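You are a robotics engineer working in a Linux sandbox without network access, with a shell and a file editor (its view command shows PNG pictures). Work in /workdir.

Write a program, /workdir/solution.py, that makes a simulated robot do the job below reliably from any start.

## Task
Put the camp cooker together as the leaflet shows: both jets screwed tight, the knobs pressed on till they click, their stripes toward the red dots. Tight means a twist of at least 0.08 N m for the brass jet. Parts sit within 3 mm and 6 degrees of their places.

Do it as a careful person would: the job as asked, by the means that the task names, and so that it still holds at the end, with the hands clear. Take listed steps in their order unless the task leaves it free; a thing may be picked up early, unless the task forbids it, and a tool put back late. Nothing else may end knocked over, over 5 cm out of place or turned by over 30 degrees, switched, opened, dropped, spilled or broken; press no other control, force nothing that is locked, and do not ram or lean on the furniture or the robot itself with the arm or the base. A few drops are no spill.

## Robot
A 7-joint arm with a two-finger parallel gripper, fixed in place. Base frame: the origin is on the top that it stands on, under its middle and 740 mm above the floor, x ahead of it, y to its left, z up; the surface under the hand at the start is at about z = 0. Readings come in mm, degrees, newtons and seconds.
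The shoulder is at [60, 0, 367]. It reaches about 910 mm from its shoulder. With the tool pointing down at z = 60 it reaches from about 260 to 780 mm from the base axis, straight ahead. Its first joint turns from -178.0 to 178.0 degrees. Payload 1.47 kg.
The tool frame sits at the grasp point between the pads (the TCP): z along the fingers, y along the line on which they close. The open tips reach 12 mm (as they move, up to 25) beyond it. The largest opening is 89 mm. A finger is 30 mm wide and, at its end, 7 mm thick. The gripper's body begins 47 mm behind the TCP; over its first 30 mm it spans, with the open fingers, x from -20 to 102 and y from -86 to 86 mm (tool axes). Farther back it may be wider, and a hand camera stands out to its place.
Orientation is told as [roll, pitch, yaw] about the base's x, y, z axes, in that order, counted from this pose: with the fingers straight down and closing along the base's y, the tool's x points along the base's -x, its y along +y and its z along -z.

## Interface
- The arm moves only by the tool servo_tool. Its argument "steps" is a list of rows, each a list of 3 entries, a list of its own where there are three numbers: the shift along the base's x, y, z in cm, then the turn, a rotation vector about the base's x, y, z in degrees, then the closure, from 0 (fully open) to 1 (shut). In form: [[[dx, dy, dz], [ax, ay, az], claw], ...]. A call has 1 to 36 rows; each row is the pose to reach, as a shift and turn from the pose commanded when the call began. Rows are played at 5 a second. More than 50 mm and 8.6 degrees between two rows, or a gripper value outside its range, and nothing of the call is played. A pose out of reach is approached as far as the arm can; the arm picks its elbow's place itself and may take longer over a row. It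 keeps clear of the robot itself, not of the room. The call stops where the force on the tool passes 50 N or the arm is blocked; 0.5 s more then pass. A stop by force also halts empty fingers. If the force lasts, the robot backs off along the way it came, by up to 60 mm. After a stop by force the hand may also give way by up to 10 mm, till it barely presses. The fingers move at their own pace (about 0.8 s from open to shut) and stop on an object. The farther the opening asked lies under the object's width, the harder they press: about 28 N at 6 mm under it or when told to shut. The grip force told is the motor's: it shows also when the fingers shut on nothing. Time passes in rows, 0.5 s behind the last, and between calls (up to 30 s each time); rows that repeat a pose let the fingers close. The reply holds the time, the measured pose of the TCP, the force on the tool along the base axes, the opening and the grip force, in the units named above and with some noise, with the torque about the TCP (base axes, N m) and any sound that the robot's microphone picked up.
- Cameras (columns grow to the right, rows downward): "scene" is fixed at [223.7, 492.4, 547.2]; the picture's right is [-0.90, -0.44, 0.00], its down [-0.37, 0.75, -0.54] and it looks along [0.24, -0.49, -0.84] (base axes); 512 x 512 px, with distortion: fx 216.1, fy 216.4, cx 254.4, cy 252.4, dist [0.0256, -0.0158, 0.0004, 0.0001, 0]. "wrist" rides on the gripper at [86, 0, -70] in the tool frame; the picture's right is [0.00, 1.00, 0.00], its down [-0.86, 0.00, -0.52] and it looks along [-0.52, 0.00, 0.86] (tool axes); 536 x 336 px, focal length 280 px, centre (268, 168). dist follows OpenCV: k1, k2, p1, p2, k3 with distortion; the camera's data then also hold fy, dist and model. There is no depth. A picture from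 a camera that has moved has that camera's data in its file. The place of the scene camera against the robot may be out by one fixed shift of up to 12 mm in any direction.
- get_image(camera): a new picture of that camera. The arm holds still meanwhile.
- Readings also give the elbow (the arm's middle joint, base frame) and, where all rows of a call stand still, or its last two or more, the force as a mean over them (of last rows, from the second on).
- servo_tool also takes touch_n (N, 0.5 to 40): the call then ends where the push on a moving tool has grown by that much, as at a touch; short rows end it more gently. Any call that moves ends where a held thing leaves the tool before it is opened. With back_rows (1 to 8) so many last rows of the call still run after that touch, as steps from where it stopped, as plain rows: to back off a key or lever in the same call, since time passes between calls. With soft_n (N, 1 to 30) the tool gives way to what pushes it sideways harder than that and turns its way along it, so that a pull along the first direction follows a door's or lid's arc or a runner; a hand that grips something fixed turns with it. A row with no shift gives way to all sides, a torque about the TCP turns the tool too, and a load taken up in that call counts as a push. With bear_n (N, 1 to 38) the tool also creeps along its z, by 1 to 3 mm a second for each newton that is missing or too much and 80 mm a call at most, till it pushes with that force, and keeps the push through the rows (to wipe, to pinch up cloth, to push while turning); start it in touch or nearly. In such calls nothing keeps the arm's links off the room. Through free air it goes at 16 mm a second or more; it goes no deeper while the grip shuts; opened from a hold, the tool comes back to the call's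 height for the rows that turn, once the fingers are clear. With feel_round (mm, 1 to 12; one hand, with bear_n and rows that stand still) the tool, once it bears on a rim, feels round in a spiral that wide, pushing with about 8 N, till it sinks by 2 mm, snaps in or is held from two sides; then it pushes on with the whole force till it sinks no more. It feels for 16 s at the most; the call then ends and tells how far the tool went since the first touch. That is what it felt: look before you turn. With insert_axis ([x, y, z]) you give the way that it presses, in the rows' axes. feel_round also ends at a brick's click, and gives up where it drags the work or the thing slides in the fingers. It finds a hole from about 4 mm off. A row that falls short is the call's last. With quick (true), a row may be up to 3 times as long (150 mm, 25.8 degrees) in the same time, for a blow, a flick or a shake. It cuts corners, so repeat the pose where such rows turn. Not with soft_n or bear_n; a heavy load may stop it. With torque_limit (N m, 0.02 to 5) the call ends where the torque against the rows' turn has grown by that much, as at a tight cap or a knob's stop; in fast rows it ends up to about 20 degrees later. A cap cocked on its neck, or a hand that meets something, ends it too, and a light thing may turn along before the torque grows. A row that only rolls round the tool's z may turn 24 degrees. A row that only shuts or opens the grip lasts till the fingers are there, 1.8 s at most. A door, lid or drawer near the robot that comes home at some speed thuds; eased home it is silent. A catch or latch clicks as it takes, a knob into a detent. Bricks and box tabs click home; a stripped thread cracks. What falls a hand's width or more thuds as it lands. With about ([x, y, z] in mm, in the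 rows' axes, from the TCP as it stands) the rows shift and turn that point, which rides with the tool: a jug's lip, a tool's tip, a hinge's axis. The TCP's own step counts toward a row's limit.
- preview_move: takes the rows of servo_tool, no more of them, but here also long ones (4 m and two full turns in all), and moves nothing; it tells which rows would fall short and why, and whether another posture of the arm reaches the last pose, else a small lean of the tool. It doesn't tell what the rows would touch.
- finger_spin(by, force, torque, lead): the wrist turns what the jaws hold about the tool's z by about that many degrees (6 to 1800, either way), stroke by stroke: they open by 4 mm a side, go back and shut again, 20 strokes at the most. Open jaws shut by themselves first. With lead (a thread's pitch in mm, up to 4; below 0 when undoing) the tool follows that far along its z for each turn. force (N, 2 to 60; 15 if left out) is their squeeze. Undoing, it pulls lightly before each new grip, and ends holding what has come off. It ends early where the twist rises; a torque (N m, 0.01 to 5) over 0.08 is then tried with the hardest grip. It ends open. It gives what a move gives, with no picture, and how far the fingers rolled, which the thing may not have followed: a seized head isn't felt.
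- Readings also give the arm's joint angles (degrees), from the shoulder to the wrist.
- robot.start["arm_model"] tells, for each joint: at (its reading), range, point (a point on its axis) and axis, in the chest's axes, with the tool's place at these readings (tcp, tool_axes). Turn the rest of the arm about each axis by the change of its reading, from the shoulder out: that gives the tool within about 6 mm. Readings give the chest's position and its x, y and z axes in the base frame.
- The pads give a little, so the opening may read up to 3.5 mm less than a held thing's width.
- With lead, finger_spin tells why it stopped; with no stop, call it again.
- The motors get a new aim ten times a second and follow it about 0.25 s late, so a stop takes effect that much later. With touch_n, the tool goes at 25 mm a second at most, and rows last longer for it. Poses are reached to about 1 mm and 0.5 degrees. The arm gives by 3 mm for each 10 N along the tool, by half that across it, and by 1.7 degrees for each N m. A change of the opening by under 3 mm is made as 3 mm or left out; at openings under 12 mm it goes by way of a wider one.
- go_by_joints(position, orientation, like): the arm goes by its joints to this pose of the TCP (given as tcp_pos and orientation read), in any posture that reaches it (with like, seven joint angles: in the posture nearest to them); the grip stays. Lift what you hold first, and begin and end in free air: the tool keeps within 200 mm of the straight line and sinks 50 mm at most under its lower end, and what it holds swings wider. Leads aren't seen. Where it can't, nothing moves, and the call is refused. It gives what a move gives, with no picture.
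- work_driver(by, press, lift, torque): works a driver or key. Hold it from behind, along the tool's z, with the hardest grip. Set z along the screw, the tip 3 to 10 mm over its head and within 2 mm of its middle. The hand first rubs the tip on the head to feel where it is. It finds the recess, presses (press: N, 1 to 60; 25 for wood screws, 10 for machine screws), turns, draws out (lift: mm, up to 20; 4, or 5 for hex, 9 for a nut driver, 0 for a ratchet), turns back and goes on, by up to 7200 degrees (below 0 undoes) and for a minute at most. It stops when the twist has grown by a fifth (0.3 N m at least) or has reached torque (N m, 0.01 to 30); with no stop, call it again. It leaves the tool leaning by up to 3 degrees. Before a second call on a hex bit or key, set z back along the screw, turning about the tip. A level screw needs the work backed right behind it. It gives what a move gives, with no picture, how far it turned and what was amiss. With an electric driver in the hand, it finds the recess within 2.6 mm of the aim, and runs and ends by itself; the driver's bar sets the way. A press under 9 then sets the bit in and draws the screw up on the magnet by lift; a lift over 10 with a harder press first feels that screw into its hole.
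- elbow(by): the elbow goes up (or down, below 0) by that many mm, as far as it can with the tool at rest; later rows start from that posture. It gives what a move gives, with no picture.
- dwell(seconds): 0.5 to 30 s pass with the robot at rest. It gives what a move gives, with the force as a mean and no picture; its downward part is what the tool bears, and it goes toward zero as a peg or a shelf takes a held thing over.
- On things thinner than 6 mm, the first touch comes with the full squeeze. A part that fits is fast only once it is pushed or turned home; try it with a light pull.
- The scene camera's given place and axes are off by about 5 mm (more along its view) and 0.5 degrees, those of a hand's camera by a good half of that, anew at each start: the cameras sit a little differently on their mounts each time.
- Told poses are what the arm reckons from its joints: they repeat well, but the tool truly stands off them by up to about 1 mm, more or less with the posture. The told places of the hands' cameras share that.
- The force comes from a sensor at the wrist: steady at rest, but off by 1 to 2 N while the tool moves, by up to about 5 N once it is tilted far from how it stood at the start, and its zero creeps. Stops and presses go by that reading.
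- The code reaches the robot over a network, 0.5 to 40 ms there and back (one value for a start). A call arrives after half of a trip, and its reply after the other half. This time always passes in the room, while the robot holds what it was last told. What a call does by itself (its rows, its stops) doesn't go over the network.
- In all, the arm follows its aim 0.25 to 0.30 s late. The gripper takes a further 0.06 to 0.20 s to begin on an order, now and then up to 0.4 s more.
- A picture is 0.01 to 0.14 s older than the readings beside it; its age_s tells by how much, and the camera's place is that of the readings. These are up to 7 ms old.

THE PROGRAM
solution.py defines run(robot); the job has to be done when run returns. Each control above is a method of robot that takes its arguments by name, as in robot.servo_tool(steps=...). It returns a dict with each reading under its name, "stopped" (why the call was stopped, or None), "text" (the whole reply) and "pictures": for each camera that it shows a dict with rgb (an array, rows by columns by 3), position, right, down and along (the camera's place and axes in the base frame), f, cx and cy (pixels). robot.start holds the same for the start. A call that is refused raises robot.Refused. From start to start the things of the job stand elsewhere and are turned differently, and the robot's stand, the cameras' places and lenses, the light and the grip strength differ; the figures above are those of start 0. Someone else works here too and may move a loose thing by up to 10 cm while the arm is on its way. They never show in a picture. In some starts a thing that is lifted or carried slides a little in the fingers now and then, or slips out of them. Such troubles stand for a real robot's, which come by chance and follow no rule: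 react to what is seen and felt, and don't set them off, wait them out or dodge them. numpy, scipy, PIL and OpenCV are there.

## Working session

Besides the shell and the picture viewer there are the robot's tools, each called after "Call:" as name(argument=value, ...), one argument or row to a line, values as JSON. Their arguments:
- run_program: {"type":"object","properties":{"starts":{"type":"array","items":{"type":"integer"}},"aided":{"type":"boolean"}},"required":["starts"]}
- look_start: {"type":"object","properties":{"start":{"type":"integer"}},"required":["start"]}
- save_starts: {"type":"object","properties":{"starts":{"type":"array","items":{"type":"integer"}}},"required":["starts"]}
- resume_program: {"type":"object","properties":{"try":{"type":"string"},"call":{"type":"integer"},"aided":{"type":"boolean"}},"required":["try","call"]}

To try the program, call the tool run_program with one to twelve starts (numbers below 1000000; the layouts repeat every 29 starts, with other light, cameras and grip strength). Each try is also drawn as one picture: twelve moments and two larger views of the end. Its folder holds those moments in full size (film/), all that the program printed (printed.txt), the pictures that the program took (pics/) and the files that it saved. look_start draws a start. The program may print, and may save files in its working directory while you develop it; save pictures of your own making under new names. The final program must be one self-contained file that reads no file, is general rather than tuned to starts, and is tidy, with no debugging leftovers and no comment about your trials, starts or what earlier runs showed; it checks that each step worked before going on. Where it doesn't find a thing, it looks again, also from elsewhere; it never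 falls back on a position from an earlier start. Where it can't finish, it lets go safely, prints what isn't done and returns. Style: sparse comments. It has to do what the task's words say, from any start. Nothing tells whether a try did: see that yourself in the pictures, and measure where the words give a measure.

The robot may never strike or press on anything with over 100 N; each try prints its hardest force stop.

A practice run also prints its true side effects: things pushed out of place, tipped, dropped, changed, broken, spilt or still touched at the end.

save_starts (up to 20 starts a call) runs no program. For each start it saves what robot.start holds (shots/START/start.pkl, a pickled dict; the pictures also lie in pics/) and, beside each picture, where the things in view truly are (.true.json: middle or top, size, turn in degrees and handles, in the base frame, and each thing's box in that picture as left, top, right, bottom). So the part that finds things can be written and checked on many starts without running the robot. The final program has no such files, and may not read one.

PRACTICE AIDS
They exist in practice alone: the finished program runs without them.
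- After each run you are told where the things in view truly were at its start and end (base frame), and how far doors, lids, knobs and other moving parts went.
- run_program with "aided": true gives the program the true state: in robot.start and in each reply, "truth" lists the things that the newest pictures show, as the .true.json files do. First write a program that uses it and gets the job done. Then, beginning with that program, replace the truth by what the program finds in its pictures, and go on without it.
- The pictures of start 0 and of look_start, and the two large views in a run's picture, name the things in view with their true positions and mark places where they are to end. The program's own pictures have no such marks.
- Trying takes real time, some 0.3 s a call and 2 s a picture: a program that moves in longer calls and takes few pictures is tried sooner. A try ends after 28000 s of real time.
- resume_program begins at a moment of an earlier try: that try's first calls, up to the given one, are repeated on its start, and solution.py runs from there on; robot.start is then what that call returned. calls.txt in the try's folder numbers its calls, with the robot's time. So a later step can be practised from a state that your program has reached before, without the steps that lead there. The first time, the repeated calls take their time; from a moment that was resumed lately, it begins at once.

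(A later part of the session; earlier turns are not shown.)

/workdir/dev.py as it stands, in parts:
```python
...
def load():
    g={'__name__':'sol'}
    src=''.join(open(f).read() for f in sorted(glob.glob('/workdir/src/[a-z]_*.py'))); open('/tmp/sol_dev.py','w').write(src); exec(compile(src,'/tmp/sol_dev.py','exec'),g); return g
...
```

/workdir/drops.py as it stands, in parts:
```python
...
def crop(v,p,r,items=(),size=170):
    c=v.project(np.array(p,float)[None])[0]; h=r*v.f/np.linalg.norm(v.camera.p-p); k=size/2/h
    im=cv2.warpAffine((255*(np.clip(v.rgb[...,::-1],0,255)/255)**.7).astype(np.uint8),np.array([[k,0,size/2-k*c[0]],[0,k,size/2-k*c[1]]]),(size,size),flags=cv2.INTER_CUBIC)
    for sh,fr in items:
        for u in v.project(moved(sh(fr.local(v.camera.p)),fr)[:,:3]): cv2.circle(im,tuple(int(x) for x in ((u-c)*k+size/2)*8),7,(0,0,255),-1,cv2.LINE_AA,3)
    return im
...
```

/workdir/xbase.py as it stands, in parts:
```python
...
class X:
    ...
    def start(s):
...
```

```bash
cd /workdir && cat src/f_find.py src/g_room.py; sed -n 85,119p src/e_parts.py
```

```text
# ---------------------------------------------------------------- finding things

def tints(logs):
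    red, green, blue = np.moveaxis(logs.astype(np.float32), -1, 0)
    yellow = (red + green) / 2 - blue
    return {'dark': -green, 'yellow': yellow, 'pale': -yellow,
            'green': (np.exp(green) - np.exp(red)) / np.exp(np.nanpercentile(green, 70))}


class TopView:
    """Pictures laid together on level planes, as if seen from straight above."""
    CELL, RIM = 2.0, 115

    def __init__(self, views, low, high):
        self.views, self.planes = views, {}
        self.points = np.stack(np.meshgrid(*(np.arange(a, b, self.CELL) for a, b in zip(low, high)), indexing='ij'), -1)

    def tints(self, z):
        if z not in self.planes:
            points, total, weights = np.insert(self.points, 2, z, axis=-1), 0.0, 1e-12
            for view in self.views:
                pixels, rays = view.project(points), points - view.camera.p
                weight = view.sample(view.free, pixels) * 1e5 * rays[..., 2] ** 8 / (rays ** 2).sum(-1) ** 5
                total, weights = total + np.log(view.sample(view.rgb, pixels) + 8) * weight[..., None], weights + weight
            self.planes[z] = tints(np.where(weights[..., None] > 1e-6, total / weights[..., None], np.nan))
        return self.planes[z]

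    def peaks(self, sketch, count, allowed=None):
        """The places that are most like the sketch, as (score, frame)."""
        tint = np.pad(self.tints(sketch.height)[sketch.tint] / sketch.contrast, self.RIM, constant_values=np.nan)
        rows, columns = self.points.shape[:2]
        best, yaws = np.full((rows, columns), -1, np.float32), np.zeros((rows, columns))
        for yaw in sketch.yaws:
            score = np.zeros_like(best)
            for (i, j, _), (k, m, _) in np.round(np.array(sketch.pairs) @ turn('z', yaw).T / self.CELL).astype(int) + self.RIM:
                score += cv2.patchNaNs(np.clip(tint[i:i + rows, j:j + columns] - tint[k:k + rows, m:m + columns], -1, 1), 0)
            score = cv2.GaussianBlur(score / len(sketch.pairs), (0, 0), 0.7)
            yaws[score > best] = yaw
            best = np.maximum(best, score)
        if allowed is not None:
            best[~allowed] = -1
        found = []
        while len(found) < count and best.max() > 0.3:
            i, j = np.unravel_index(best.argmax(), best.shape)
            found.append((float(best[i, j]), upright(*self.points[i, j], 0, yaws[i, j])))
            best[max(i - 12, 0):i + 13, max(j - 12, 0):j + 13] = -1
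        return found


def best_views(views, point, count=3):
    rays = np.array([point - view.camera.p for view in views])
    merit = [view.sees(point[None])[0] * ray[2] ** 4 / (ray @ ray) ** 3 for view, ray in zip(views, rays)]
    return [views[i] for i in np.argsort(merit)[::-1][:count] if merit[i] > 0.3 * max(merit)]


def measure(kind, frame, views, reaches=(4, 3, 2, 1.5)):
    """Fits a part that stands about at the frame; a knob is tried in all directions."""
    spread = (5, 5, 0, 0, 0, 8 if kind.symmetry else 0)
    turns = range(0, 360, 20) if kind is KNOB else [0]
    fits = [fit(kind.shape, frame * upright(0, 0, 0, yaw), views, spread, reaches) for yaw in turns]
    return max(fits, key=lambda f: f[1] + (stripe_light(f[0], views) if kind is KNOB else 0))


def stripe_light(frame, views):
    """About 1 where the knob's white stripe shows, and 0 where it doesn't."""
    points = frame.place([[(x, 0, 25) for x in (4, 7.5, 11)], [(x, 0, 25) for x in (-4, -7.5, -11)]])
    lit, plain = np.mean([np.log(view.sample(view.rgb, view.project(points)).min(-1) + 20) for view in views], axis=0)
    return float(np.clip(lit - plain.mean(), 0, 1.2).mean())


def face_tint(place, view):
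    """How much greener the face of a shield at the place is than the cooker behind it."""
    behind = -45 * np.sign(place.local(view.camera.p)[1])
    points = place.place([[(x, y, z) for x in range(-50, 51, 4)] for y, z in ((0, 44), (behind, 30))])
    red, green, _ = np.moveaxis(np.log(view.sample(view.rgb, view.project(points)) + 20), -1, 0)
    face, cooker = (np.median(tint[seen]) if seen.any() else 0 for tint, seen in zip(green - red, view.sees(points)))
    return face - cooker


def bead_offset(place, view):
    """How far a shield's bead stands to the side of its place, or None where no bead shows."""
    asides = np.arange(-14, 14.1, 0.5)
    points = place.place([[(x, y, 82) for x in range(-64, 65, 4)] for y in asides])
    green = view.sample(tints(np.log(view.rgb + 8))['green'], view.project(points))
    merit = np.clip(np.minimum(green[7:-11], green[11:-7]) - np.maximum(green[:-18], green[18:]), -0.05, 0.1).mean(1)
    return asides[9 + merit.argmax()] if merit.max() > 0.035 else None


Part = namedtuple('Part', 'kind frame')


def overlap(a, b):
    along, across, _ = np.abs(a.frame.local(b.frame.p))
    return np.hypot(max(along - 70 * (a.kind is b.kind is SHIELD), 0), across) < max(min(a.kind.half), min(b.kind.half), 20)


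def find_parts(top, wanted, allowed, ruled_out):
    """Up to the wanted number of each kind, from the surest down."""
    candidates = []
    for kind in {kind.name: kind for kind in wanted}.values():
        for score, frame in top.peaks(kind.sketch, wanted.count(kind) + 4, allowed):
            views = best_views(top.views, frame.p + kind.height * UP)
            if not views or any(other.kind is kind and overlap(other, Part(kind, frame)) for other in ruled_out):
                continue
            frame, share = measure(kind, raised(frame, RACK_FLOOR * (kind is SHIELD)), views)
            if score > 0.45 and share > 0.4:
                candidates.append((score ** 2 * share, Part(kind, frame)))
    parts, wanted = [], list(wanted)
    for _, part in sorted(candidates, key=lambda c: -c[0]):
        if part.kind in wanted and not any(overlap(other, part) for other in parts):
            wanted.remove(part.kind)
            parts.append(part)
    return parts


# ---------------------------------------------------------------- keeping clear
# A block stands on the table and is a row of: x, y, yaw, half length, half width, corner radius, top.

STAND_BLOCKS = [(-30, 41.5, 0, 167, 171.5, 0, 100), (60, 0, 0, 0, 0, 65, 420)]
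CASE_BLOCKS = ([(6, 0, 0, 178, 105, 0, DECK)] + [(x, y, yaw, 74, 6, 0, SLOT_TOP) for x, y, yaw in SLOTS]
               + [(x, y, 0, 0, 0, radius, top) for x in SIDES
                  for y, radius, top in ((BURNER_Y, 14.5, 69), (BURNER_Y, 2.5, 77), (SPINDLE_Y, 3, 67))]
               + [(x + dx, BURNER_Y + dy, 0, 0, 0, 7, 63) for x in SIDES for dx, dy in CORNERS])
LEAFLET_BLOCKS = [(0, (193 + y) / 2, 0, 212, (193 - y) / 2, 0, min(268, 2 * y + 30)) for y in range(0, 135, 15)]
RACK_BLOCKS = [(0, 0, 0, 58, 22, 0, 21)]
DETOUR = 6.0


def blocks_at(rows, frame):
    rows = np.array(rows, float)
    rows[:, [0, 1, 6]] = upright(*frame.p, frame.yaw).place(rows[:, [0, 1, 6]])
    rows[:, 2] += frame.yaw
    return rows


def distances(blocks, points):
    """How far each point is beside each block near by, and how far above its top."""
    middle = points[:, :2].mean(0)
    span = np.linalg.norm(points[:, :2] - middle, axis=1).max() + 40
    near = np.linalg.norm(blocks[:, :2] - middle, axis=1) < span + np.hypot(blocks[:, 3], blocks[:, 4]) + blocks[:, 5]
    x, y, yaw, length, width, radius, top = blocks[near & (blocks[:, 6] + 70 > points[:, 2].min())].T
    dx, dy, cos, sin = points[:, :1] - x, points[:, 1:2] - y, np.cos(np.radians(yaw)), np.sin(np.radians(yaw))
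    u, v = np.abs(dx * cos + dy * sin) - length, np.abs(dy * cos - dx * sin) - width
    return np.hypot(np.maximum(u, 0), np.maximum(v, 0)) + np.minimum(np.maximum(u, v), 0) - radius, points[:, 2:] - top


def gap(blocks, points):
    """The least distance of the points from the blocks; heights are better known, so they count threefold."""
    beside, above = distances(blocks, points)
    return np.maximum(beside, 3 * above).min(initial=40)


def hand_points(opening):
    """The hand's undersides, from the fingertips up to the wrist, in the tool's frame."""
    inner, tip = opening / 2, finger_reach(opening)
    faces = ((-15, 15, inner, inner + 7, tip, 5), (-15, 15, inner + 7, inner + 15, tip - 17, 8),
             (-15, 15, inner + 15, inner + 26, tip - 45, 10), (-22, 22, 0, inner + 42, -44, 15),
             (22, 103, 0, 13, -63, 7), (-40, 40, 0, 75, -75, 20), (-55, 55, 0, 75, -130, 28), (-70, 70, 0, 70, -200, 35))
    return np.array([(x, side * y, z) for x0, x1, y0, y1, z, step in faces for side in (-1, 1)
                     for x in np.linspace(x0, x1, int((x1 - x0) / step) + 2) for y in np.linspace(y0, y1, int((y1 - y0) / step) + 2)])


def grasp_pose(hold, frame, spin, lean):
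    """The tool's pose for a hold on a part at the frame, with the hold turned by spin about the part's axis."""
    heading = frame.yaw + spin + hold.heading
    R, tip = axes(heading, lean), finger_reach(hold.width)
    p = (frame * upright(0, 0, 0, spin)).place([hold.x, hold.y, 0]) - R @ [hold.shift * np.clip(lean / 15, -1, 1), 0, tip - 6]
    p[2] = frame.p[2] + hold.tips - (R @ [15 * np.sign(lean), 0, tip])[2]
    return Pose(p, heading, lean)


def side_look(shield):
    """A pose from which both ends of a shield and one of its faces show."""
    bearing = polar(shield.p)[1]
    heading = bearing + wrap(shield.yaw + 90 - bearing, 180)
    return Pose(shield.p + 160 * UP - 45 * unit(heading), heading, 0.0)


def best_spin(kind, hold, frame, lean, blocks, lift):
    """The cheapest way round to take or leave a part at the frame, as (cost, spin)."""
    hand, best = hand_points(hold.width + kind.slack), (np.inf, 0)
    for spin in range(0, 360, kind.symmetry or 10):
        pose = grasp_pose(hold, frame, spin, lean)
        tight = max(strain(pose), strain(raised(pose, lift)))
        cost = (twist(pose) / 90) ** 2 + tight
        if abs(twist(pose)) < 155 and tight < 25 and cost < best[0]:
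            room = gap(blocks, tool_at(pose).place(hand))
            if room > 1:
                best = min(best, (cost + max(0, 12 - room) ** 2 / 5, spin))
    return best


Plan = namedtuple('Plan', 'cost part seat hold lean take leave')


def plan_move(part, seat, blocks, holds, leans):
    """The cheapest hold, lean and turns that bring the part to the seat."""
    best = Plan(np.inf, part, seat, None, 0, 0, 0)
    for lean in leans:
        for hold in holds:
            cost = abs(lean) / 3 + (lean / 12) ** 2
            if cost < best.cost:
                taking, take = best_spin(part.kind, hold, part.frame, lean, blocks, 10)
                leaving, leave = best_spin(part.kind, hold, seat, lean, blocks, part.kind.entry + 5)
                if cost + taking + leaving < best.cost:
                    best = Plan(cost + taking + leaving, part, seat, hold, lean, take, leave)
    return best


def plan_seating(part, seat, blocks):
    return plan_move(part, seat, blocks, part.kind.holds, part.kind.leans)


def free_spots(table, blocks):
    """Spots among the known places on the table, the roomiest and handiest first, as (cost, spot)."""
    hull = cv2.convexHull(np.array(table, np.float32)[:, :2].copy())
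    spots = [from_polar(radius, bearing, 0) for radius in range(300, 640, 30) for bearing in range(-88, 89, 4)]
    patch = np.vstack([circle(radius, 0, 16)[:, :3] for radius in (0, 25, 50)])
    return sorted(((40 - gap(blocks, patch + spot) + abs(polar(spot)[0] - 380) / 20, spot) for spot in spots
                   if cv2.pointPolygonTest(hull, spot[:2].tolist(), False) > 0), key=lambda s: s[0])


def plan_detour(part, seat, blocks, table):
    """Sets the part down on a free spot, turned so that it can be seated from there."""
    best = Plan(np.inf, part, seat, None, 0, 0, 0)
    for _, spot in free_spots(table, blocks)[:3]:
        for yaw in (90, -90):
            rest = upright(*spot, polar(spot)[1] + yaw)
            if gap(blocks, rest.place(part.kind.points)) > 15:
                plan = plan_move(part, rest, blocks, part.kind.holds + part.kind.spare_holds, LEANS)
                cost = plan.cost + plan_seating(Part(part.kind, rest), seat, blocks).cost + DETOUR
                if cost < best.cost:
                    best = plan._replace(cost=cost)
    return best


def rise(pose, z):
    """Poses that go up to the height z, or as straight up as the arm can."""
    top = raised(pose, max(z - pose.p[2], 0))
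    return [eased(q) for q in straight(pose, top, 20) + [top]]


# A gait: the length of a row, the clearance over things and over the table, and how widely and keenly things are avoided.
Gait = namedtuple('Gait', 'step over floor berth care')
EMPTY, LADEN = Gait(45, 35, 75, 90, 0.1), Gait(22, 12, 38, 12, 1.0)


def clear_height(pose, points, blocks, gait):
    """The least height at which the points are clear of the table and of all blocks near by."""
    for limit in (-np.inf, 0):
        placed = tool_at(eased(pose)).place(points)
        beside, above = distances(blocks, placed)
        need = gait.over - above[beside < 0.6 * gait.step]
        pose = raised(pose, need.max(initial=max(gait.floor - placed[:, 2].min(), limit)))
    return pose.p[2]


def track(a, b, blocks, margin, care):
    """A smooth curve over the table from a to b; the more care, the farther it goes round things."""
    xs, ys = np.arange(40, 760, 10), np.arange(-720, 720, 10)
    cells = np.array([(x, y, 0) for x in xs for y in ys], float)
    beside, above = distances(blocks, cells)
    height, radius = (-above * (beside < margin)).max(1), polar(cells.T)[0]
    toll = 1 + care * (2 * (height > 0) + np.minimum(height, 150) / 25) + np.maximum(270 - radius, 0) / 10 + np.maximum(radius - 500, 0) / 30
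    toll[np.abs(cells[:, 1]) > 690] = 1e6
    steps = [(i, j) for i in range(-2, 3) for j in range(-2, 3) if np.gcd(i, j) == 1]
    graph = diags([toll * np.hypot(i, j) for i, j in steps], [i * len(ys) + j for i, j in steps], (len(cells), len(cells)))
    first, last = (np.linalg.norm(cells[:, :2] - p[:2], axis=1).argmin() for p in (a, b))
    _, onward = dijkstra(graph, indices=last, return_predecessors=True)
    curve = [a[:2]]
    while first != last:
        first = onward[first]
        curve.append(cells[first, :2])
    return np.vstack([a[:2], gaussian_filter1d(np.array(curve[:-1] + [b[:2]]), 1.5, axis=0, mode='nearest')[1:-1], b[:2]])


def route(start, goal, centre, points, blocks, gait):
    """Poses that take the hand's points from start to goal, following the height of what lies under the centre's track."""
    a, b = (tool_at(q).place(centre) for q in (start, goal))
    curve = track(a, b, blocks, gait.berth, gait.care)
    along = np.cumsum([0, *np.linalg.norm(np.diff(curve, axis=0), axis=1) + 1e-6])
    first, last = (np.array([twist(q) + polar(q.p)[1] - polar(p)[1], q.lean, q.roll]) for q, p in ((start, a), (goal, b)))
    times = np.linspace(0, 1, int(max(1.2 * along[-1] / gait.step, np.linalg.norm(last - first) / 7)) + 2)
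    poses = []
    for t in times:
        p = np.array([*(np.interp(t * along[-1], along, c) for c in curve.T), gait.floor])
        angles = first + t * (last - first) + [polar(p)[1], 0, 0]
        poses.append(Pose(p - axes(*angles) @ centre, *angles))
    heights = np.array([clear_height(q, points, blocks, gait) for q in poses])
    heights[[0, -1]] = np.maximum(heights[[0, -1]], [start.p[2], goal.p[2]])
    apart = np.abs(np.subtract.outer(*[np.arange(len(times))] * 2))
    heights = (heights - 0.9 * gait.step * np.maximum(apart - 1, 0)).max(1)
    way = [eased(raised(q, z - q.p[2])) for q, z in zip(poses, heights)]
    return rise(start, heights[0]) + way[1:] + rise(goal, heights[-1])[::-1] + [goal, goal]

def ring(name, radius):
    return Kind(name, ring_shape(radius + 0.05), (radius,), 34, 0, 12.5, [Hold(0, 0, 19, 0, 2 * radius, 0)],
                Sketch('pale', 0.1, 34, spokes(radius - 3, radius + 4) + spokes(19, 12, 8), [0]))


def cap(name, radius):
    return Kind(name, cap_shape(radius - 0.1), (radius,), 15, 0, 7, [Hold(0, 0, 3.5, 0, 2 * radius, 6)],
                Sketch('dark', 0.5, 11, spokes(radius - 3, radius + 4), [0]))


JET = Kind('brass jet', jet_shape, (8,), 13, 0, 8, [Hold(0, 0, 2.5, 0, 16, 8)], Sketch('yellow', 0.4, 7, spokes(3, 14, 8), [0]))
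JET.leans = [0]
DISH = Kind('drip dish', dish_shape, (45,), 14, 0, 14, [Hold(0, y, 4.5, 0, 5, 0) for y in (42.5, -42.5)],
            Sketch('pale', 0.1, 4, spokes(21, 10) + spokes(36, 54), [0]))
RINGS = ring('large burner ring', 27), ring('small burner ring', 22)
CAPS = cap('large burner cap', 29), cap('small burner cap', 24)
SUPPORT = Kind('pan support', support_shape, (45, 45), 62, 90, 8, [Hold(0, 0, 48, 0, 37, 0)],
               Sketch('dark', 0.4, 58, [pair for x, y in CORNERS for pair in flanks((x / 3, y / 3, 0), (x * 0.8, y * 0.8, 0), 9, 3)],
                      range(0, 90, 5)))
SUPPORT.blocks = [(0, 0, 45, 58, 0, 3, 62), (0, 0, -45, 58, 0, 3, 62), (0, 0, 0, 41, 41, 3, 31)]
KNOB = Kind('gas knob', knob_shape, (15,), 25, 360, 9, [Hold(0, 0, 11.3, heading, 10, 8) for heading in (0, 180)],
            Sketch('dark', 0.5, 9, spokes(10, 22), [0]))
KNOB.spare_holds = [Hold(0, 0, 2.5, heading, 29.4, 8) for heading in range(0, 360, 30)]
SHIELD = Kind('wind shield', shield_shape, (70, 3), 85, 180, 18, [Hold(0, 0, 34, 0, 2, 0)],
              Sketch('green', 0.1, 88, flanks((-64, 0, 0), (64, 0, 0), 8, 8) + spokes(66, 78, 2) * 2, range(0, 180, 3)))
SHIELD.spare_holds, SHIELD.slack, SHIELD.sag, SHIELD.leans = [Hold(0, 0, 60, 0, 6, 0)], 13.0, 38.0, LEANS[:11]
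SOCKETS = Sketch('dark', 0.3, 62, [np.add(pair, [x + dx, dy, 0]) for x in SIDES for dx, dy in CORNERS for pair in spokes(1, 14, 4)],
                 range(0, 180, 2))
# The two dark drawings at the leaflet's foot: points in them, and the ways from there to bare paper.
DRAWINGS = {(-143, 17): [(-18, 0), (0, -13)], (-120, 36): [(-45, 0), (0, 27)], (-82, 30): [(55, 0), (0, 28)], (-60, 22): [(18, 0), (8, -18)],
            (-136, 32): [(-55, 0)], (-92, 11): [(75, 0)], (-102, 42): [(70, 0)], (48, 22): [(-16, 0)], (149, 22): [(16, 0)],
            (73, 25): [(-58, 0), (0, 24)], (124, 25): [(60, 0), (0, 24)], (98, 34): [(-90, 0)], (98, 16): [(90, 0)]}
LEAFLET = Sketch('dark', 0.6, 42, [((x, y, 0), (x + dx, y + dy, 0)) for (x, y), ways in DRAWINGS.items() for dx, dy in ways],
                 np.arange(-130, -49, 1.5))
```

```bash
cd /workdir && python3 - <<'E'
import pickle,json,numpy as np
np.set_printoptions(precision=0,suppress=True)
for s in range(29):
    d=pickle.load(open(f'shots/{s}/start.pkl','rb')); c=d['pictures']['scene']
    T=json.load(open(f'shots/{s}/pics/000_scene.true.json')); T=T if isinstance(T,list) else list(T.values())[0]
    case=[t for t in T if t['name']=='cooker case'][0]; L=[t for t in T if 'leaflet' in t['name']]
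    p,a=np.array(c['position']),np.array(c['along']); hit=p-a*p[2]/a[2]
    b=[np.degrees(np.arctan2(t['centre'][1],t['centre'][0]-60)) for t in T]
    print(s,np.array(d['tcp_pos']),'%.0f'%d['orientation'][2],'j1 %.0f j3 %.0f'%(d['joint angles'][0],d['joint angles'][2]),'cam',p,'hit',hit[:2],'case',np.array(case['centre'][:2]),case['yaw'],'b %.0f..%.0f'%(min(b),max(b)))
E
```

```text
Traceback (most recent call last):
  File "<stdin>", line 6, in <module>
TypeError: 'float' object is not iterable
```

```bash
cd /workdir && head -c 400 shots/24/pics/000_scene.true.json; echo; cat dev.py | head -60; python3 - <<'E'
import pickle,json,numpy as np
np.set_printoptions(precision=0,suppress=True)
for s in range(29):
    d=pickle.load(open(f'shots/{s}/start.pkl','rb')); c=d['pictures']['scene']
    T=json.load(open(f'shots/{s}/pics/000_scene.true.json')); T=T if isinstance(T,list) else [v for v in T.values() if isinstance(v,list)][0]
    case=[t for t in T if t['name']=='cooker case'][0]; L=[t for t in T if 'leaflet' in t['name']]
    p,a=np.array(c['position']),np.array(c['along']); hit=p-a*p[2]/a[2]
    b=[np.degrees(np.arctan2(t['centre'][1],t['centre'][0]-60)) for t in T]
    print(s,np.array(d['tcp_pos']),'%.0f'%d['orientation'][2],'cam',p,'hit',hit[:2],'case',np.array(case['centre'][:2]),case['yaw'],'b %.0f..%.0f'%(min(b),max(b)))
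print(d.keys()); print(d['arm_model']['point'],d['arm_model']['axis'])
E
```

```text
{"time_s": 0.0, "things": [{"name": "cooker case", "centre": [175.0, 301.0, 39.0], "size": [356.0, 210.0, 77.0], "yaw": -43.0, "tilt": 0, "foot_top_z": [0.0, 77.0], "box": [194, 221, 300, 288]}, {"name": "drip dish", "centre": [-253.0, 417.0, 7.0], "size": [89.0, 89.0, 14.0], "yaw": -132.0, "tilt": 0, "foot_top_z": [0.0, 14.0], "box": [341, 212, 366, 232]}, {"name": "large burner ring", "centre": 
import json,glob,os,cv2,numpy as np,sys
np.set_printoptions(precision=2,suppress=True,linewidth=170)
def picture(f):
    j=json.load(open(f[:-4]+'.json')); j={k:(np.array(v) if isinstance(v,list) else v) for k,v in j.items()}
    j['rgb']=cv2.imread(f)[:,:,::-1].copy(); return j
def dataset(run):
    fs=sorted(glob.glob(f'runs/{run}/pics/*wrist.png'))[1:]; log=json.load(open(f'runs/{run}/log.json'))
    T={}
    for l in log:
        for t in l['truth']: T[(t['name'],tuple(t['centre']))]=t
    return [picture(f) for f in fs],log,list(T.values())
def load():
    g={'__name__':'sol'}
    src=''.join(open(f).read() for f in sorted(glob.glob('/workdir/src/[a-z]_*.py'))); open('/tmp/sol_dev.py','w').write(src); exec(compile(src,'/tmp/sol_dev.py','exec'),g); return g
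def view_of(S,p,opening=89):
    from scipy.spatial.transform import Rotation as Rot
    cam=S['Frame'](p['position'],Rot.from_matrix(np.c_[p['right'],p['down'],p['along']]).as_matrix())
    a=np.array([-.5167,0,.8562]); inl=S['Frame'](np.array([86.4,-.75,-70.3]),np.c_[[0,1,0],np.cross(a,[0,1,0]),a])
    return S['View'](p,cam*inl.inverse(),opening)
def overlay(S,v,items,k=4,box=None,size=None,gamma=.7):
    im=(255*(np.clip(v.rgb[:,:,::-1],0,255)/255)**gamma).astype(np.uint8); im[v.free==0]=im[v.free==0]*.7+[60,0,0]
    U=[v.project(S['moved'](sh(fr.local(v.camera.p)),fr)[:,:3]) for sh,fr in items]
    if box is None:
        A=np.vstack(U); lo=np.clip(A.min(0)-8,0,[500,300]); hi=np.clip(A.max(0)+8,lo+20,[536,336]); box=(int(lo[0]),int(lo[1]),int(hi[0]),int(hi[1]))
    x0,y0,x1,y1=box
    if size: k=size/max(x1-x0,y1-y0)
    im=cv2.resize(im[y0:y1,x0:x1],None,fx=k,fy=k,interpolation=cv2.INTER_CUBIC)
    for u in np.vstack(U) if U else []:
        if np.abs(u).max()<2000: cv2.circle(im,(int(((u[0]-x0+.5)*k-.5)*8),int(((u[1]-y0+.5)*k-.5)*8)),9,(0,0,255),-1,cv2.LINE_AA,3)
    return im
def sheet(ims,cols,out='/workdir/v/a.png'):
    h=max(i.shape[0] for i in ims); w=max(i.shape[1] for i in ims); M=np.zeros(((len(ims)+cols-1)//cols*h,cols*w,3),np.uint8)
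    for k,i in enumerate(ims): M[k//cols*h:k//cols*h+i.shape[0],k%cols*w:k%cols*w+i.shape[1]]=i
    cv2.imwrite(out,M)
def shot_truth(s):
    T={}
    for f in glob.glob(f'/workdir/shots/{s}/pics/*.true.json'):
        j=json.load(open(f)); j=[v for v in j.values() if isinstance(v,list) and v and isinstance(v[0],dict)][0]
        for t in j: T[t['name'],tuple(t['centre'])]=t
    return list(T.values())
0 [ 333. -220.  267.] 0 cam [224. 492. 547.] hit [380. 176.] case [272. 111.] -98.0 b -76..89
1 [531.  -3. 312.] 0 cam [396. 494. 707.] hit [196. 182.] case [351.  59.] -107.0 b -97..90
2 [ 419. -196.  318.] -0 cam [ 222. -492.  708.] hit [305. -83.] case [282.  26.] -95.0 b -86..73
3 [525. -97. 265.] 0 cam [ 218. -492.  708.] hit [ 128. -104.] case [377. 146.] -97.0 b -81..88
4 [461. -43. 297.] 0 cam [224. 643. 708.] hit [412. 262.] case [282. 174.] -101.0 b -50..88
5 [ 386. -366.  339.] 0 cam [395. 493. 708.] hit [132.  89.] case [277.  30.] -86.0 b -75..83
6 [ 363. -316.  323.] -0 cam [395. 492. 709.] hit [104.  28.] case [273.  56.] -94.0 b -93..86
7 [461. -43. 309.] 0 cam [397. 494. 707.] hit [247. 165.] case [295. 206.] 92.0 b -55..87
8 [412.  31. 368.] 0 cam [223. 494. 707.] hit [398. 175.] case [299.  77.] -91.0 b -68..75
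9 [397. 357. 359.] 0 cam [224. 495. 707.] hit [408. 248.] case [286.  76.] -89.0 b -76..81
10 [488. 215. 265.] 0 cam [219. 641. 709.] hit [187. 103.] case [335. -26.] -102.0 b -75..74
11 [431.  17. 303.] 0 cam [225. 644. 708.] hit [494. 313.] case [298. 158.] -89.0 b -90..84
12 [ 311. -233.  335.] 0 cam [394. 494. 548.] hit [166. 242.] case [275. 126.] -90.0 b -70..82
13 [343. 368. 298.] -0 cam [  54. -638.  552.] hit [335. 104.] case [362. 174.] -88.0 b -78..80
14 [ 314. -398.  318.] 0 cam [222. 493. 547.] hit [293. 214.] case [301.  33.] -95.0 b -69..74
15 [ 342. -265.  261.] 0 cam [ 222. -493.  547.] hit [ 295. -202.] case [267.  -3.] -94.0 b -102..81
16 [462.  18. 297.] 0 cam [399. 641. 709.] hit [339. 100.] case [282.  58.] -91.0 b -76..79
17 [430. 181. 313.] 0 cam [ 397. -491.  709.] hit [220.  45.] case [370.  92.] -83.0 b -74..99
18 [ 332. -181.  312.] 0 cam [224. 495. 547.] hit [395. 283.] case [363. 155.] -89.0 b -52..88
19 [357. 331. 316.] 0 cam [ 396. -640.  710.] hit [130. -52.] case [287.  73.] -93.0 b -71..82
20 [214. 289. 272.] 0 cam [397. 644. 707.] hit [256. 344.] case [308. 155.] -86.0 b -80..86
21 [418.  12. 365.] 0 cam [395. 491. 549.] hit [168.  68.] case [277.  11.] -82.0 b -85..78
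22 [ 477. -240.  272.] -0 cam [ 222. -642.  708.] hit [ 305. -188.] case [303. 101.] -91.0 b -90..93
23 [372. 164. 345.] 0 cam [ 224. -641.  709.] hit [472. -87.] case [317.  93.] -89.0 b -101..81
24 [103. 420. 334.] 0 cam [395. 644. 708.] hit [149. 300.] case [175. 301.] -43.0 b -23..127
25 [ 413. -173.  334.] 0 cam [ 224. -639.  551.] hit [450.   0.] case [297.  61.] -84.0 b -86..76
26 [435. 196. 333.] 0 cam [ 402. -492.  707.] hit [512. -31.] case [305.  35.] -92.0 b -71..87
27 [532. -20. 316.] -0 cam [396. 494. 707.] hit [165. 200.] case [350. 156.] -97.0 b -73..86
28 [ 446. -126.  342.] 0 cam [397. 492. 708.] hit [238.  70.] case [291.  99.] -91.0 b -85..87
dict_keys(['stopped', 'text', 't', 'tcp_pos', 'orientation', 'wrist_force', 'wrist_torque', 'width', 'finger_force', 'joint angles', 'elbow', 'chest position', 'chest axes', 'pictures', 'arm_model'])
[[60.0, 0.0, 0.0], [60.0, 0.0, 0.0], [115.7, 214.7, 191.5], [158.8, 189.3, 207.4], [402.2, -63.4, 221.8], [402.2, -63.4, 221.8], [445.8, -125.6, 124.7]] [[0.0, 0.0, 1.0], [0.968, -0.251, 0.0], [0.19, 0.7328, 0.6534], [0.5382, 0.4789, -0.6935], [0.5701, -0.8129, -0.1189], [0.8187, 0.5742, 0.0002], [0.0001, 0.0002, -1.0]]
```

```bash
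cd /workdir && cat src/f_stray.py src/g_stray.py
```

```text
# ---------------------------------------------------------------- finding a part that fell

def no_marks(eye):
    return np.zeros((0, 10))


def underside(radius, polarity):
    return lambda eye: circle(radius, 0, 16, polarity) if eye[2] < -0.3 * np.linalg.norm(eye) else no_marks(eye)


def ring_marks(eye):
    return circle(16.2, 34 * (eye[2] > 0), 24) if abs(eye[2]) > 0.3 * np.linalg.norm(eye) else no_marks(eye)


def knob_marks(eye):
    return rectangle(7.5, 0, 6.05, 2.05, 25, [7, 2], -1) if eye[2] > 0.3 * np.linalg.norm(eye) else underside(3.3, 1)(eye)


class Body:
    """A part in any position: its convex pieces, the marks within its outline, and the tilts and spins that it may lie at."""

    def __init__(self, kind, pieces, marks, tilts, spins=(0,), outline=None):
        self.corners, self.marks, self.outline = np.vstack(pieces), marks, outline or solid(pieces)
        self.middle, self.size = kind.height / 2 * UP, np.ptp(self.corners, axis=0).max()
        self.kind, self.tilts, self.spins = kind, tilts, spins

    def shape(self, eye):
        return np.vstack([self.outline(eye), self.marks(eye)])

    def lowest(self, frame):
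        return frame.place(self.corners)[:, 2].min()

    def lies(self, tilt, step):
        """Frames at the tilt, with the part's middle over the origin and its lowest corner level with it."""
        yaws, spins = (np.arange(0, 360, step), self.spins) if tilt % 180 else (np.arange(0, self.kind.symmetry or 1, step), [0])
        turns = [turn('ZYZ', [yaw, tilt, spin]) for yaw in yaws for spin in spins]
        return [Frame(-R @ self.middle * [1, 1, 0] - (self.corners @ R[2]).min() * UP, R) for R in turns]


BODIES = {body.kind: body for body in (
    Body(JET, [drum((7.8, 0), (7.8, 10.7), (6.4, 11.9), (3, 13))], underside(3.3, 1), (0, 45, 90, 180)),
    Body(DISH, [drum((40, 0), (45.1, 14))], lambda eye: dish_shape(eye)[48:], (0, 15, 30)),
    *(Body(kind, [drum((19.5, 0), (19.5, 19)), drum((kind.half[0], 19), (kind.half[0], 34))], ring_marks, (0, 25, 80, 180))
      for kind in RINGS),
    *(Body(kind, [drum((15.3, 0), (15.3, 7)), drum((kind.half[0], 7), (kind.half[0], 13), (12, 15))], underside(15.3, 0),
           (0, 25, 160, 180)) for kind in CAPS),
    Body(SUPPORT, [box(44, 44, 0, 62)], no_marks, (0,), outline=support_shape),
    Body(KNOB, [drum((14.7, 0), (14.7, 10.4)), box(14.3, 3.7, 10.4, 25)], knob_marks, (0, 45, 90, 125, 180), (0, 90)),
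    Body(SHIELD, [np.vstack([box(70, 1, 0, 85), box(70, 3, 81, 83)])], lambda eye: rod(eye, (-70, 0, 82), (70, 0, 82), 3, 16, 0),
         (2, 20, 45, 68, 88), (90,)))}


def contrast(kind, frame, views, shifts, reach):
    """How well the part's outline parts its tint from the ground, for each shift of the frame."""
    total, count = np.zeros(len(shifts)), np.zeros(len(shifts))
    for view, layers in views:
        near = np.flatnonzero(view.sees(frame.p + shifts))
        if len(near):
            camera = view.camera.p - shifts[near].mean(0)
            rows = moved(BODIES[kind].outline(frame.local(camera)), frame)
            inner, outer = (view.sample(layers, view.project(shifts[near, None] + rows[:, :3] + d * rows[:, 3:6]))
                            for d in (-min(reach, 1 if kind is SUPPORT else 9), reach))
            seen, step = inner[..., 0] * outer[..., 0], inner - outer
            merit = np.clip(step[..., 1] / kind.sketch.contrast, -1, 1)
            if kind.sketch.tint == 'pale':
                merit = np.maximum(merit, np.minimum(np.abs(step[..., 2]) / 0.2, 1) * inner[..., 3] * 0.7)
            total[near] += (merit * seen).mean(1)
            count[near] += seen.mean(1)
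    return total / np.maximum(count, 1.5)


def layered(kind, view):
    tint = tints(np.log(view.rgb + 8))
    grey = (np.abs(tint['yellow'] - np.percentile(tint['yellow'], 15)) < 0.12) & (tint['dark'] < -4.2)
    return view, np.dstack([view.free, tint[kind.sketch.tint], tint['dark'], grey]).astype(np.float32)


def grid(reach, step, heights):
    span = np.arange(-(reach // step), reach // step + 1) * step
    return np.array([(x, y, z) for x in span for y in span for z in heights], float)


def likely_places(kind, views, places, count):
    """The places, well apart, at which the part is most likely to rest."""
    body, layers, found = BODIES[kind], [layered(kind, view) for view in views], []
    lies = [lie for tilt in body.tilts for lie in body.lies(tilt, 1400 / body.size + 2)]
    merit = np.max([contrast(kind, lie, layers, places, body.size / 14 + 2) for lie in lies], axis=0)
    for _ in range(count):
        found.append(places[merit.argmax()])
        merit[np.linalg.norm(places - found[-1], axis=1) < body.size / 2 + 8] = -1
    return found


def ground(case, points):
    return DECK * np.all(np.abs(case.local(points)[..., :2]) < [172, 105], axis=-1)


def lie_of(kind, views, place, floor):
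    """How a part that rests near the place lies, as (merit, frame)."""
    body, layers, results = BODIES[kind], [layered(kind, view) for view in views], []
    step = 1.2 + body.size / 50
    shifts = place + grid(4 * step, step, np.arange(max(floor - place[2], -20), 25 if place[2] else 9, 4))
    for tilt in body.tilts:
        lies = body.lies(tilt, min(1000 / body.size, 24))
        merit = np.array([contrast(kind, lie, layers, shifts, step + 0.5) for lie in lies])
        starts = []
        for i in np.argsort(-merit.max(1)):
            if len(starts) < 4 and all(np.abs(lies[i].R - other.R).max() > 0.7 for other in starts):
                starts.append(lies[i]._replace(p=lies[i].p + shifts[merit[i].argmax()]))
        for frame in starts:
            spread = (3, 3, 3, 10, 10, 15 * bool(kind.symmetry))
            frame, share = fit(body.shape, frame, views, spread, (5, 4, 3, 2, 2, 1.5), frame._replace(p=frame.place(body.middle)))
            marks = sum((np.abs(m[1]) < 0.9).sum() - 0.4 * m[3] for m in (match(v, body.marks, frame, 1.5) for v in views))
            sunk = max(floor - body.lowest(frame) - 2, 0)
            tint = contrast(kind, frame, layers, np.zeros((1, 3)), 2)[0]
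            results.append((share + tint + np.clip(marks / 150, -0.2, 0.2) - sunk / 12, frame))
    return max(results, key=lambda result: result[0])


def stray_places(kind, point, reach, case, known):
    """Where a part may have come to rest: on the table, the cooker or a tall part, but not where its like is known to be."""
    places = point * [1, 1, 0] + grid(reach, 3 + BODIES[kind].size / 16, [0])
    places[:, 2] = ground(case, places)
    places = places[((places[:, 0] > 137) | (np.abs(places[:, 1] - 42) > 170)) & (polar(places.T)[0] < 850) & (places[:, 0] > -150)]
    perches = []
    for other in known:
        apart = np.linalg.norm((places - other.frame.p)[:, :2], axis=1)
        if other.kind in (SUPPORT, SHIELD) and BODIES[kind].size > 40:
            perches += [[x, y, other.frame.p[2] + other.kind.height] for x, y, _ in places[apart < 60]]
        if any({kind, other.kind} <= alike for alike in ({kind}, {*RINGS}, {*CAPS, KNOB})):
            places = places[apart > max(min(other.kind.half), 12)]
    return np.vstack([places, *perches])


def find_stray(kind, views, point, reach, case, known, seat):
    """The likeliest frame, within reach of the point, of a part that is none of the known ones, as (merit, frame)."""
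    middle, places = BODIES[kind].middle, likely_places(kind, views, stray_places(kind, point, reach, case, known), 3)
    if np.linalg.norm((seat.p - point)[:2]) < 100:
        places.append(seat.p)
    found = [lie_of(kind, views, place, ground(case, place)) for place in places]
    for other in known:
        if other.kind is kind:
            found = [(merit, frame) for merit, frame in found if np.linalg.norm(frame.place(middle) - other.frame.place(middle)) > 13]
        elif other.frame.p[2] < DECK / 2:
            found = [(merit, frame) for merit, frame in found if merit > 1.25 or np.linalg.norm((frame.place(middle) - other.frame.p)[:2]) > 18]
    return max(found, key=lambda f: f[0] - np.linalg.norm((f[1].p - point)[:2]) / 400 * (reach < 300), default=(0, None))


# ---------------------------------------------------------------- setting a fallen part right

# A regrip: the pose that takes a part, its width there, and the lean and twist at which to leave it.
Regrip = namedtuple('Regrip', 'cost pose width lean twist')
# The cooker's right wall, and the place along it for leaning a shield.
WALL, WALL_Y = 172.0, -40.0


def awkwardness(pose, opening, blocks):
    """Infinite where the arm can't take the pose or the hand has no room."""
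    if strain(pose) > 20 or abs(twist(pose)) > 150:
        return np.inf
    wrist = wrist_point(pose) + grid(50, 50, [-55])
    room = min(gap(blocks, tool_at(pose).place(hand_points(opening))), gap(blocks, wrist), wrist[0, 2] - 15)
    return strain(pose) + (twist(pose) / 90) ** 2 + max(0, 10 - room) ** 2 / 5 if room > 0.5 else np.inf


def lowest(pose, points):
    return tool_at(pose).place(points)[:, 2].min()


def plan_regrip(part, blocks):
    """Takes the part across its waist, so that a change of lean stands it up; failing that, by its ends, to move it clear."""
    (kind, frame), best = part, Regrip(np.inf, None, 0, 0, 0)
    body, hold, axis = BODIES[kind], (kind.spare_holds + kind.holds)[0], frame.R[:, 2]
    frame = raised(frame, -body.lowest(frame) * (body.lowest(frame) < 2.5))
    corners, floor = frame.place(body.corners), body.lowest(frame) + 1.2
    steepest, most_lift, falls_back = (-72, 5, 80) if kind in CAPS else (-50, 4, 100)
    for heading in frame.yaw + np.arange(0, 360, 90 if kind is SUPPORT else 5):
        across, ahead = axes(heading, 0)[:, 1], unit(heading)
        askew, tilt = np.degrees(np.arcsin(min(abs(axis @ across), 1))), np.degrees(np.arctan2(axis @ ahead, axis[2]))
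        by_ends = abs(axis @ ahead) < 0.1 and askew > 45 and body.size < 60
        if askew > 15 and not by_ends:
            continue
        waist = frame.place(body.middle if by_ends or kind is JET else (hold.tips + 6.5) * UP) + hold.y * across
        width = np.ptp(corners @ across) if by_ends else hold.width
        tips = [(x, 0, finger_reach(width)) for x in (-15, 15)]
        turned = wrap(heading - np.degrees(np.arctan2(axis[1], axis[0]))) if 20 < frame.tilt < 160 else 180 * (tilt < 0)
        for lean in range(-30, 36, 5):
            leave = lean if by_ends else np.clip(lean - tilt, steepest, 35)
            left = abs(tilt - lean + leave)
            for x in range(-10, 11, 5):
                pose = Pose(waist - axes(heading, lean) @ [x, 0, finger_reach(width) - 6.5], heading, lean)
                lift = max(floor - lowest(pose, tips), 0)
                pose = raised(pose, lift)
                held, leaving = tool_at(pose).local(corners), pose._replace(lean=leave)
                fall = max(lowest(leaving, held) - lowest(leaving, tips), 0)
                cost = (40 if by_ends else (askew / 4) ** 2 + left / 4 + 8 * (left > 30)) + lift ** 2 + fall / 2 + (x / 8) ** 2
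                cost += (lean / 30) ** 2 + (leave / 40) ** 2 + 6 * (leave > 25) + 60 * (left > falls_back)
                if lift < most_lift and cost < best.cost:
                    cost += awkwardness(pose, width + 14, blocks)
                    if cost < best.cost:
                        best = Regrip(cost, pose, width, leave, np.clip(turned, -110, 110) * (left > 20 or by_ends))
    return best


def plan_rest(start, lean, turned, points, blocks, table):
    """A pose, at the lean and about the twist, in which the points of hand and load meet the table on a free spot."""
    best = np.inf, None
    for cost, spot in free_spots(table, blocks):
        for change in (0, 20, -20, 40, -40) if lean >= -30 else (0, 30, -30, 45, -45, 60, -60):
            pose = Pose(spot, polar(spot)[1] + turned * (lean >= -30) + change, lean)
            pose = raised(pose, -lowest(pose, points))
            total = cost / 2 + np.linalg.norm(spot - start) / 40 + abs(change) / 10
            room = gap(blocks, tool_at(pose).place(points)) if total < best[0] else 0
            if room > 12:
                best = min(best, (total + (40 - room) / 3 + awkwardness(pose, 60, blocks), pose), key=lambda b: b[0])
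    return best[1]


def plan_edge_grip(frame, blocks):
    """The pose that spans a flat shield from edge to edge, as (cost, pose, side); side is 1 where the bead is on its left."""
    options = []
    for side in (1, -1):
        heading = np.degrees(np.arctan2(frame.R[1, 2], frame.R[0, 2])) - 90 * side
        for along in (0, 20, -20, 40, -40):
            p = frame.place([along, 0, 42.5])
            pose = Pose(np.array([*p[:2], (p[2] - 2) * (p[2] > 6) + finger_reach(89)]), heading, 0.0)
            options.append((awkwardness(raised(pose, 2), 97, blocks) + abs(along) / 5 + 25 * (side < 0), pose, side))
    return min(options, key=lambda option: option[0])


def wall_pose(case):
    """The pose that leans a shield, held by its edges, against the cooker's right wall."""
    pose = Pose(case.place([WALL + 38, WALL_Y, 9.5]), case.yaw + 90, 0.0, 56.0)
    return pose._replace(p=tool_at(pose).place([0, -42.5, -12.5]))


def plan_drag(part, blocks):
    """The pose that presses on a part, and the level shift that brings the part into the open."""
    kind, frame = part
    shadow, corners = frame.place(kind.points) * [1, 1, 0], frame.place(BODIES[kind].corners)
    way = max((60 * unit(a) for a in range(0, 360, 15)),
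              key=lambda way: gap(blocks, shadow + way) + 2 * gap(blocks, shadow + way / 3) - abs(polar(shadow.mean(0) + way)[0] - 400) / 15)
    if kind is SHIELD and frame.tilt > 35:
        spots = frame.place([(x, 0, z) for x in (0, -35, 35) for z in (20, 42, 65)])
    else:
        spots = [np.array([*frame.place((84 if kind is SHIELD else kind.height / 2) * UP)[:2], corners[:, 2].max()])]
    poses = [Pose(spot - finger_reach(0) * axes(heading, lean)[:, 2], heading, lean) for spot in spots
             for heading in frame.yaw + np.arange(0, 360, 90 if kind is SHIELD else 30) for lean in (0, 12, -12, 24, -24)]
    cost, pose = min(((awkwardness(raised(pose, 5), 0, blocks) + awkwardness(shifted(pose, 5 * UP + way), 0, blocks)
                       + pose.p[2] / 3 + abs(pose.lean) / 2, pose) for pose in poses), key=lambda option: option[0])
    if cost == np.inf:
        raise Trouble(f'there is no room to reach the {kind.name}')
    return pose, way
```

```bash
cd /workdir && cat kin.py ik.py | head -70
```

```text
import numpy as np,pickle
from scipy.spatial.transform import Rotation as Rot
def fk(m,q,all=False):
    R=np.eye(3);t=np.zeros(3);P=[];A=[]
    for a,p,u,v in zip(m['at'],m['point'],m['axis'],q):
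        p=np.array(p);u=np.array(u)/np.linalg.norm(u)
        P.append(R@p+t);A.append(R@u)
        Q=Rot.from_rotvec(u*np.radians(v-a)).as_matrix()
        t=R@(p-Q@p)+t;R=R@Q
    tcp=R@np.array(m['tcp'])+t+[0,0,367];T=R@np.array(m['tool_axes']).T
    return (tcp,T,np.array(P)+[0,0,367],np.array(A)) if all else (tcp,T)
import numpy as np
from scipy.spatial.transform import Rotation as Rot
S=np.array([60,0,367.]); LIM=np.array([[-175,175],[-116,118],[-175,175],[-3,181],[-175,175],[-95,178],[-175,175]])
def Rz(a): c,s=np.cos(a),np.sin(a); return np.array([[c,-s,0],[s,c,0],[0,0,1]])
def Ry(a): c,s=np.cos(a),np.sin(a); return np.array([[c,0,s],[0,1,0],[-s,0,c]])
UP=np.array([52.5,0,293.]); FO=np.array([-77.5,0,342.5]); HA=np.array([-76,0,246.8]); T0=np.diag([-1.,-1,1])
def fk(q):
    q=np.radians(q); A=Rz(q[0])@Ry(q[1])@Rz(q[2]); E=S+A@UP; B=A@Ry(q[3]); W=E+B@FO; C=B@Rz(q[4])@Ry(q[5])
    return W+C@HA, C@Rz(q[6])@T0, E, W
def wrap(a): return (a+180)%360-180
def ik(p,R,q7):
    C=R@T0@Rz(-np.radians(q7)); W=p-C@HA; d=W-S; L=np.linalg.norm(d); out=[]
    a,b=np.linalg.norm(UP),np.linalg.norm(FO); c=(L*L-a*a-b*b)/(2*a*b)
    if abs(c)>1: return out
    q4=np.arccos(c)+np.arctan2(UP[0],UP[2])-np.arctan2(FO[0],FO[2])
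    v=Ry(-q4)@UP+FO; e=C.T@d; h=np.hypot(e[0],e[2])
    if abs(v[2])>h: return out
    for sg in (1,-1):
        q6=sg*np.arccos(v[2]/h)-np.arctan2(e[0],e[2]); f=Ry(q6)@e
        q5=np.arctan2(v[1],v[0])-np.arctan2(f[1],f[0])
        A=C@Ry(-q6)@Rz(-q5)@Ry(-q4)
        for s2 in (1,-1):
            q2=s2*np.arccos(np.clip(A[2,2],-1,1)); q1=np.arctan2(s2*A[1,2],s2*A[0,2]); q3=np.arctan2(s2*A[2,1],-s2*A[2,0])
            q=wrap(np.degrees([q1,q2,q3,q4,q5,q6,0])); q[6]=q7; q[3]=np.degrees(q4)
            out.append(q)
    return out
```

```bash
cd /workdir && python3 -c "
from PIL import Image
a=Image.open('shots/24/pics/000_scene.png').crop((60,0,500,440)).resize((880,880),Image.LANCZOS); a.save('v/a.png')"
```

```text
(no output)
```

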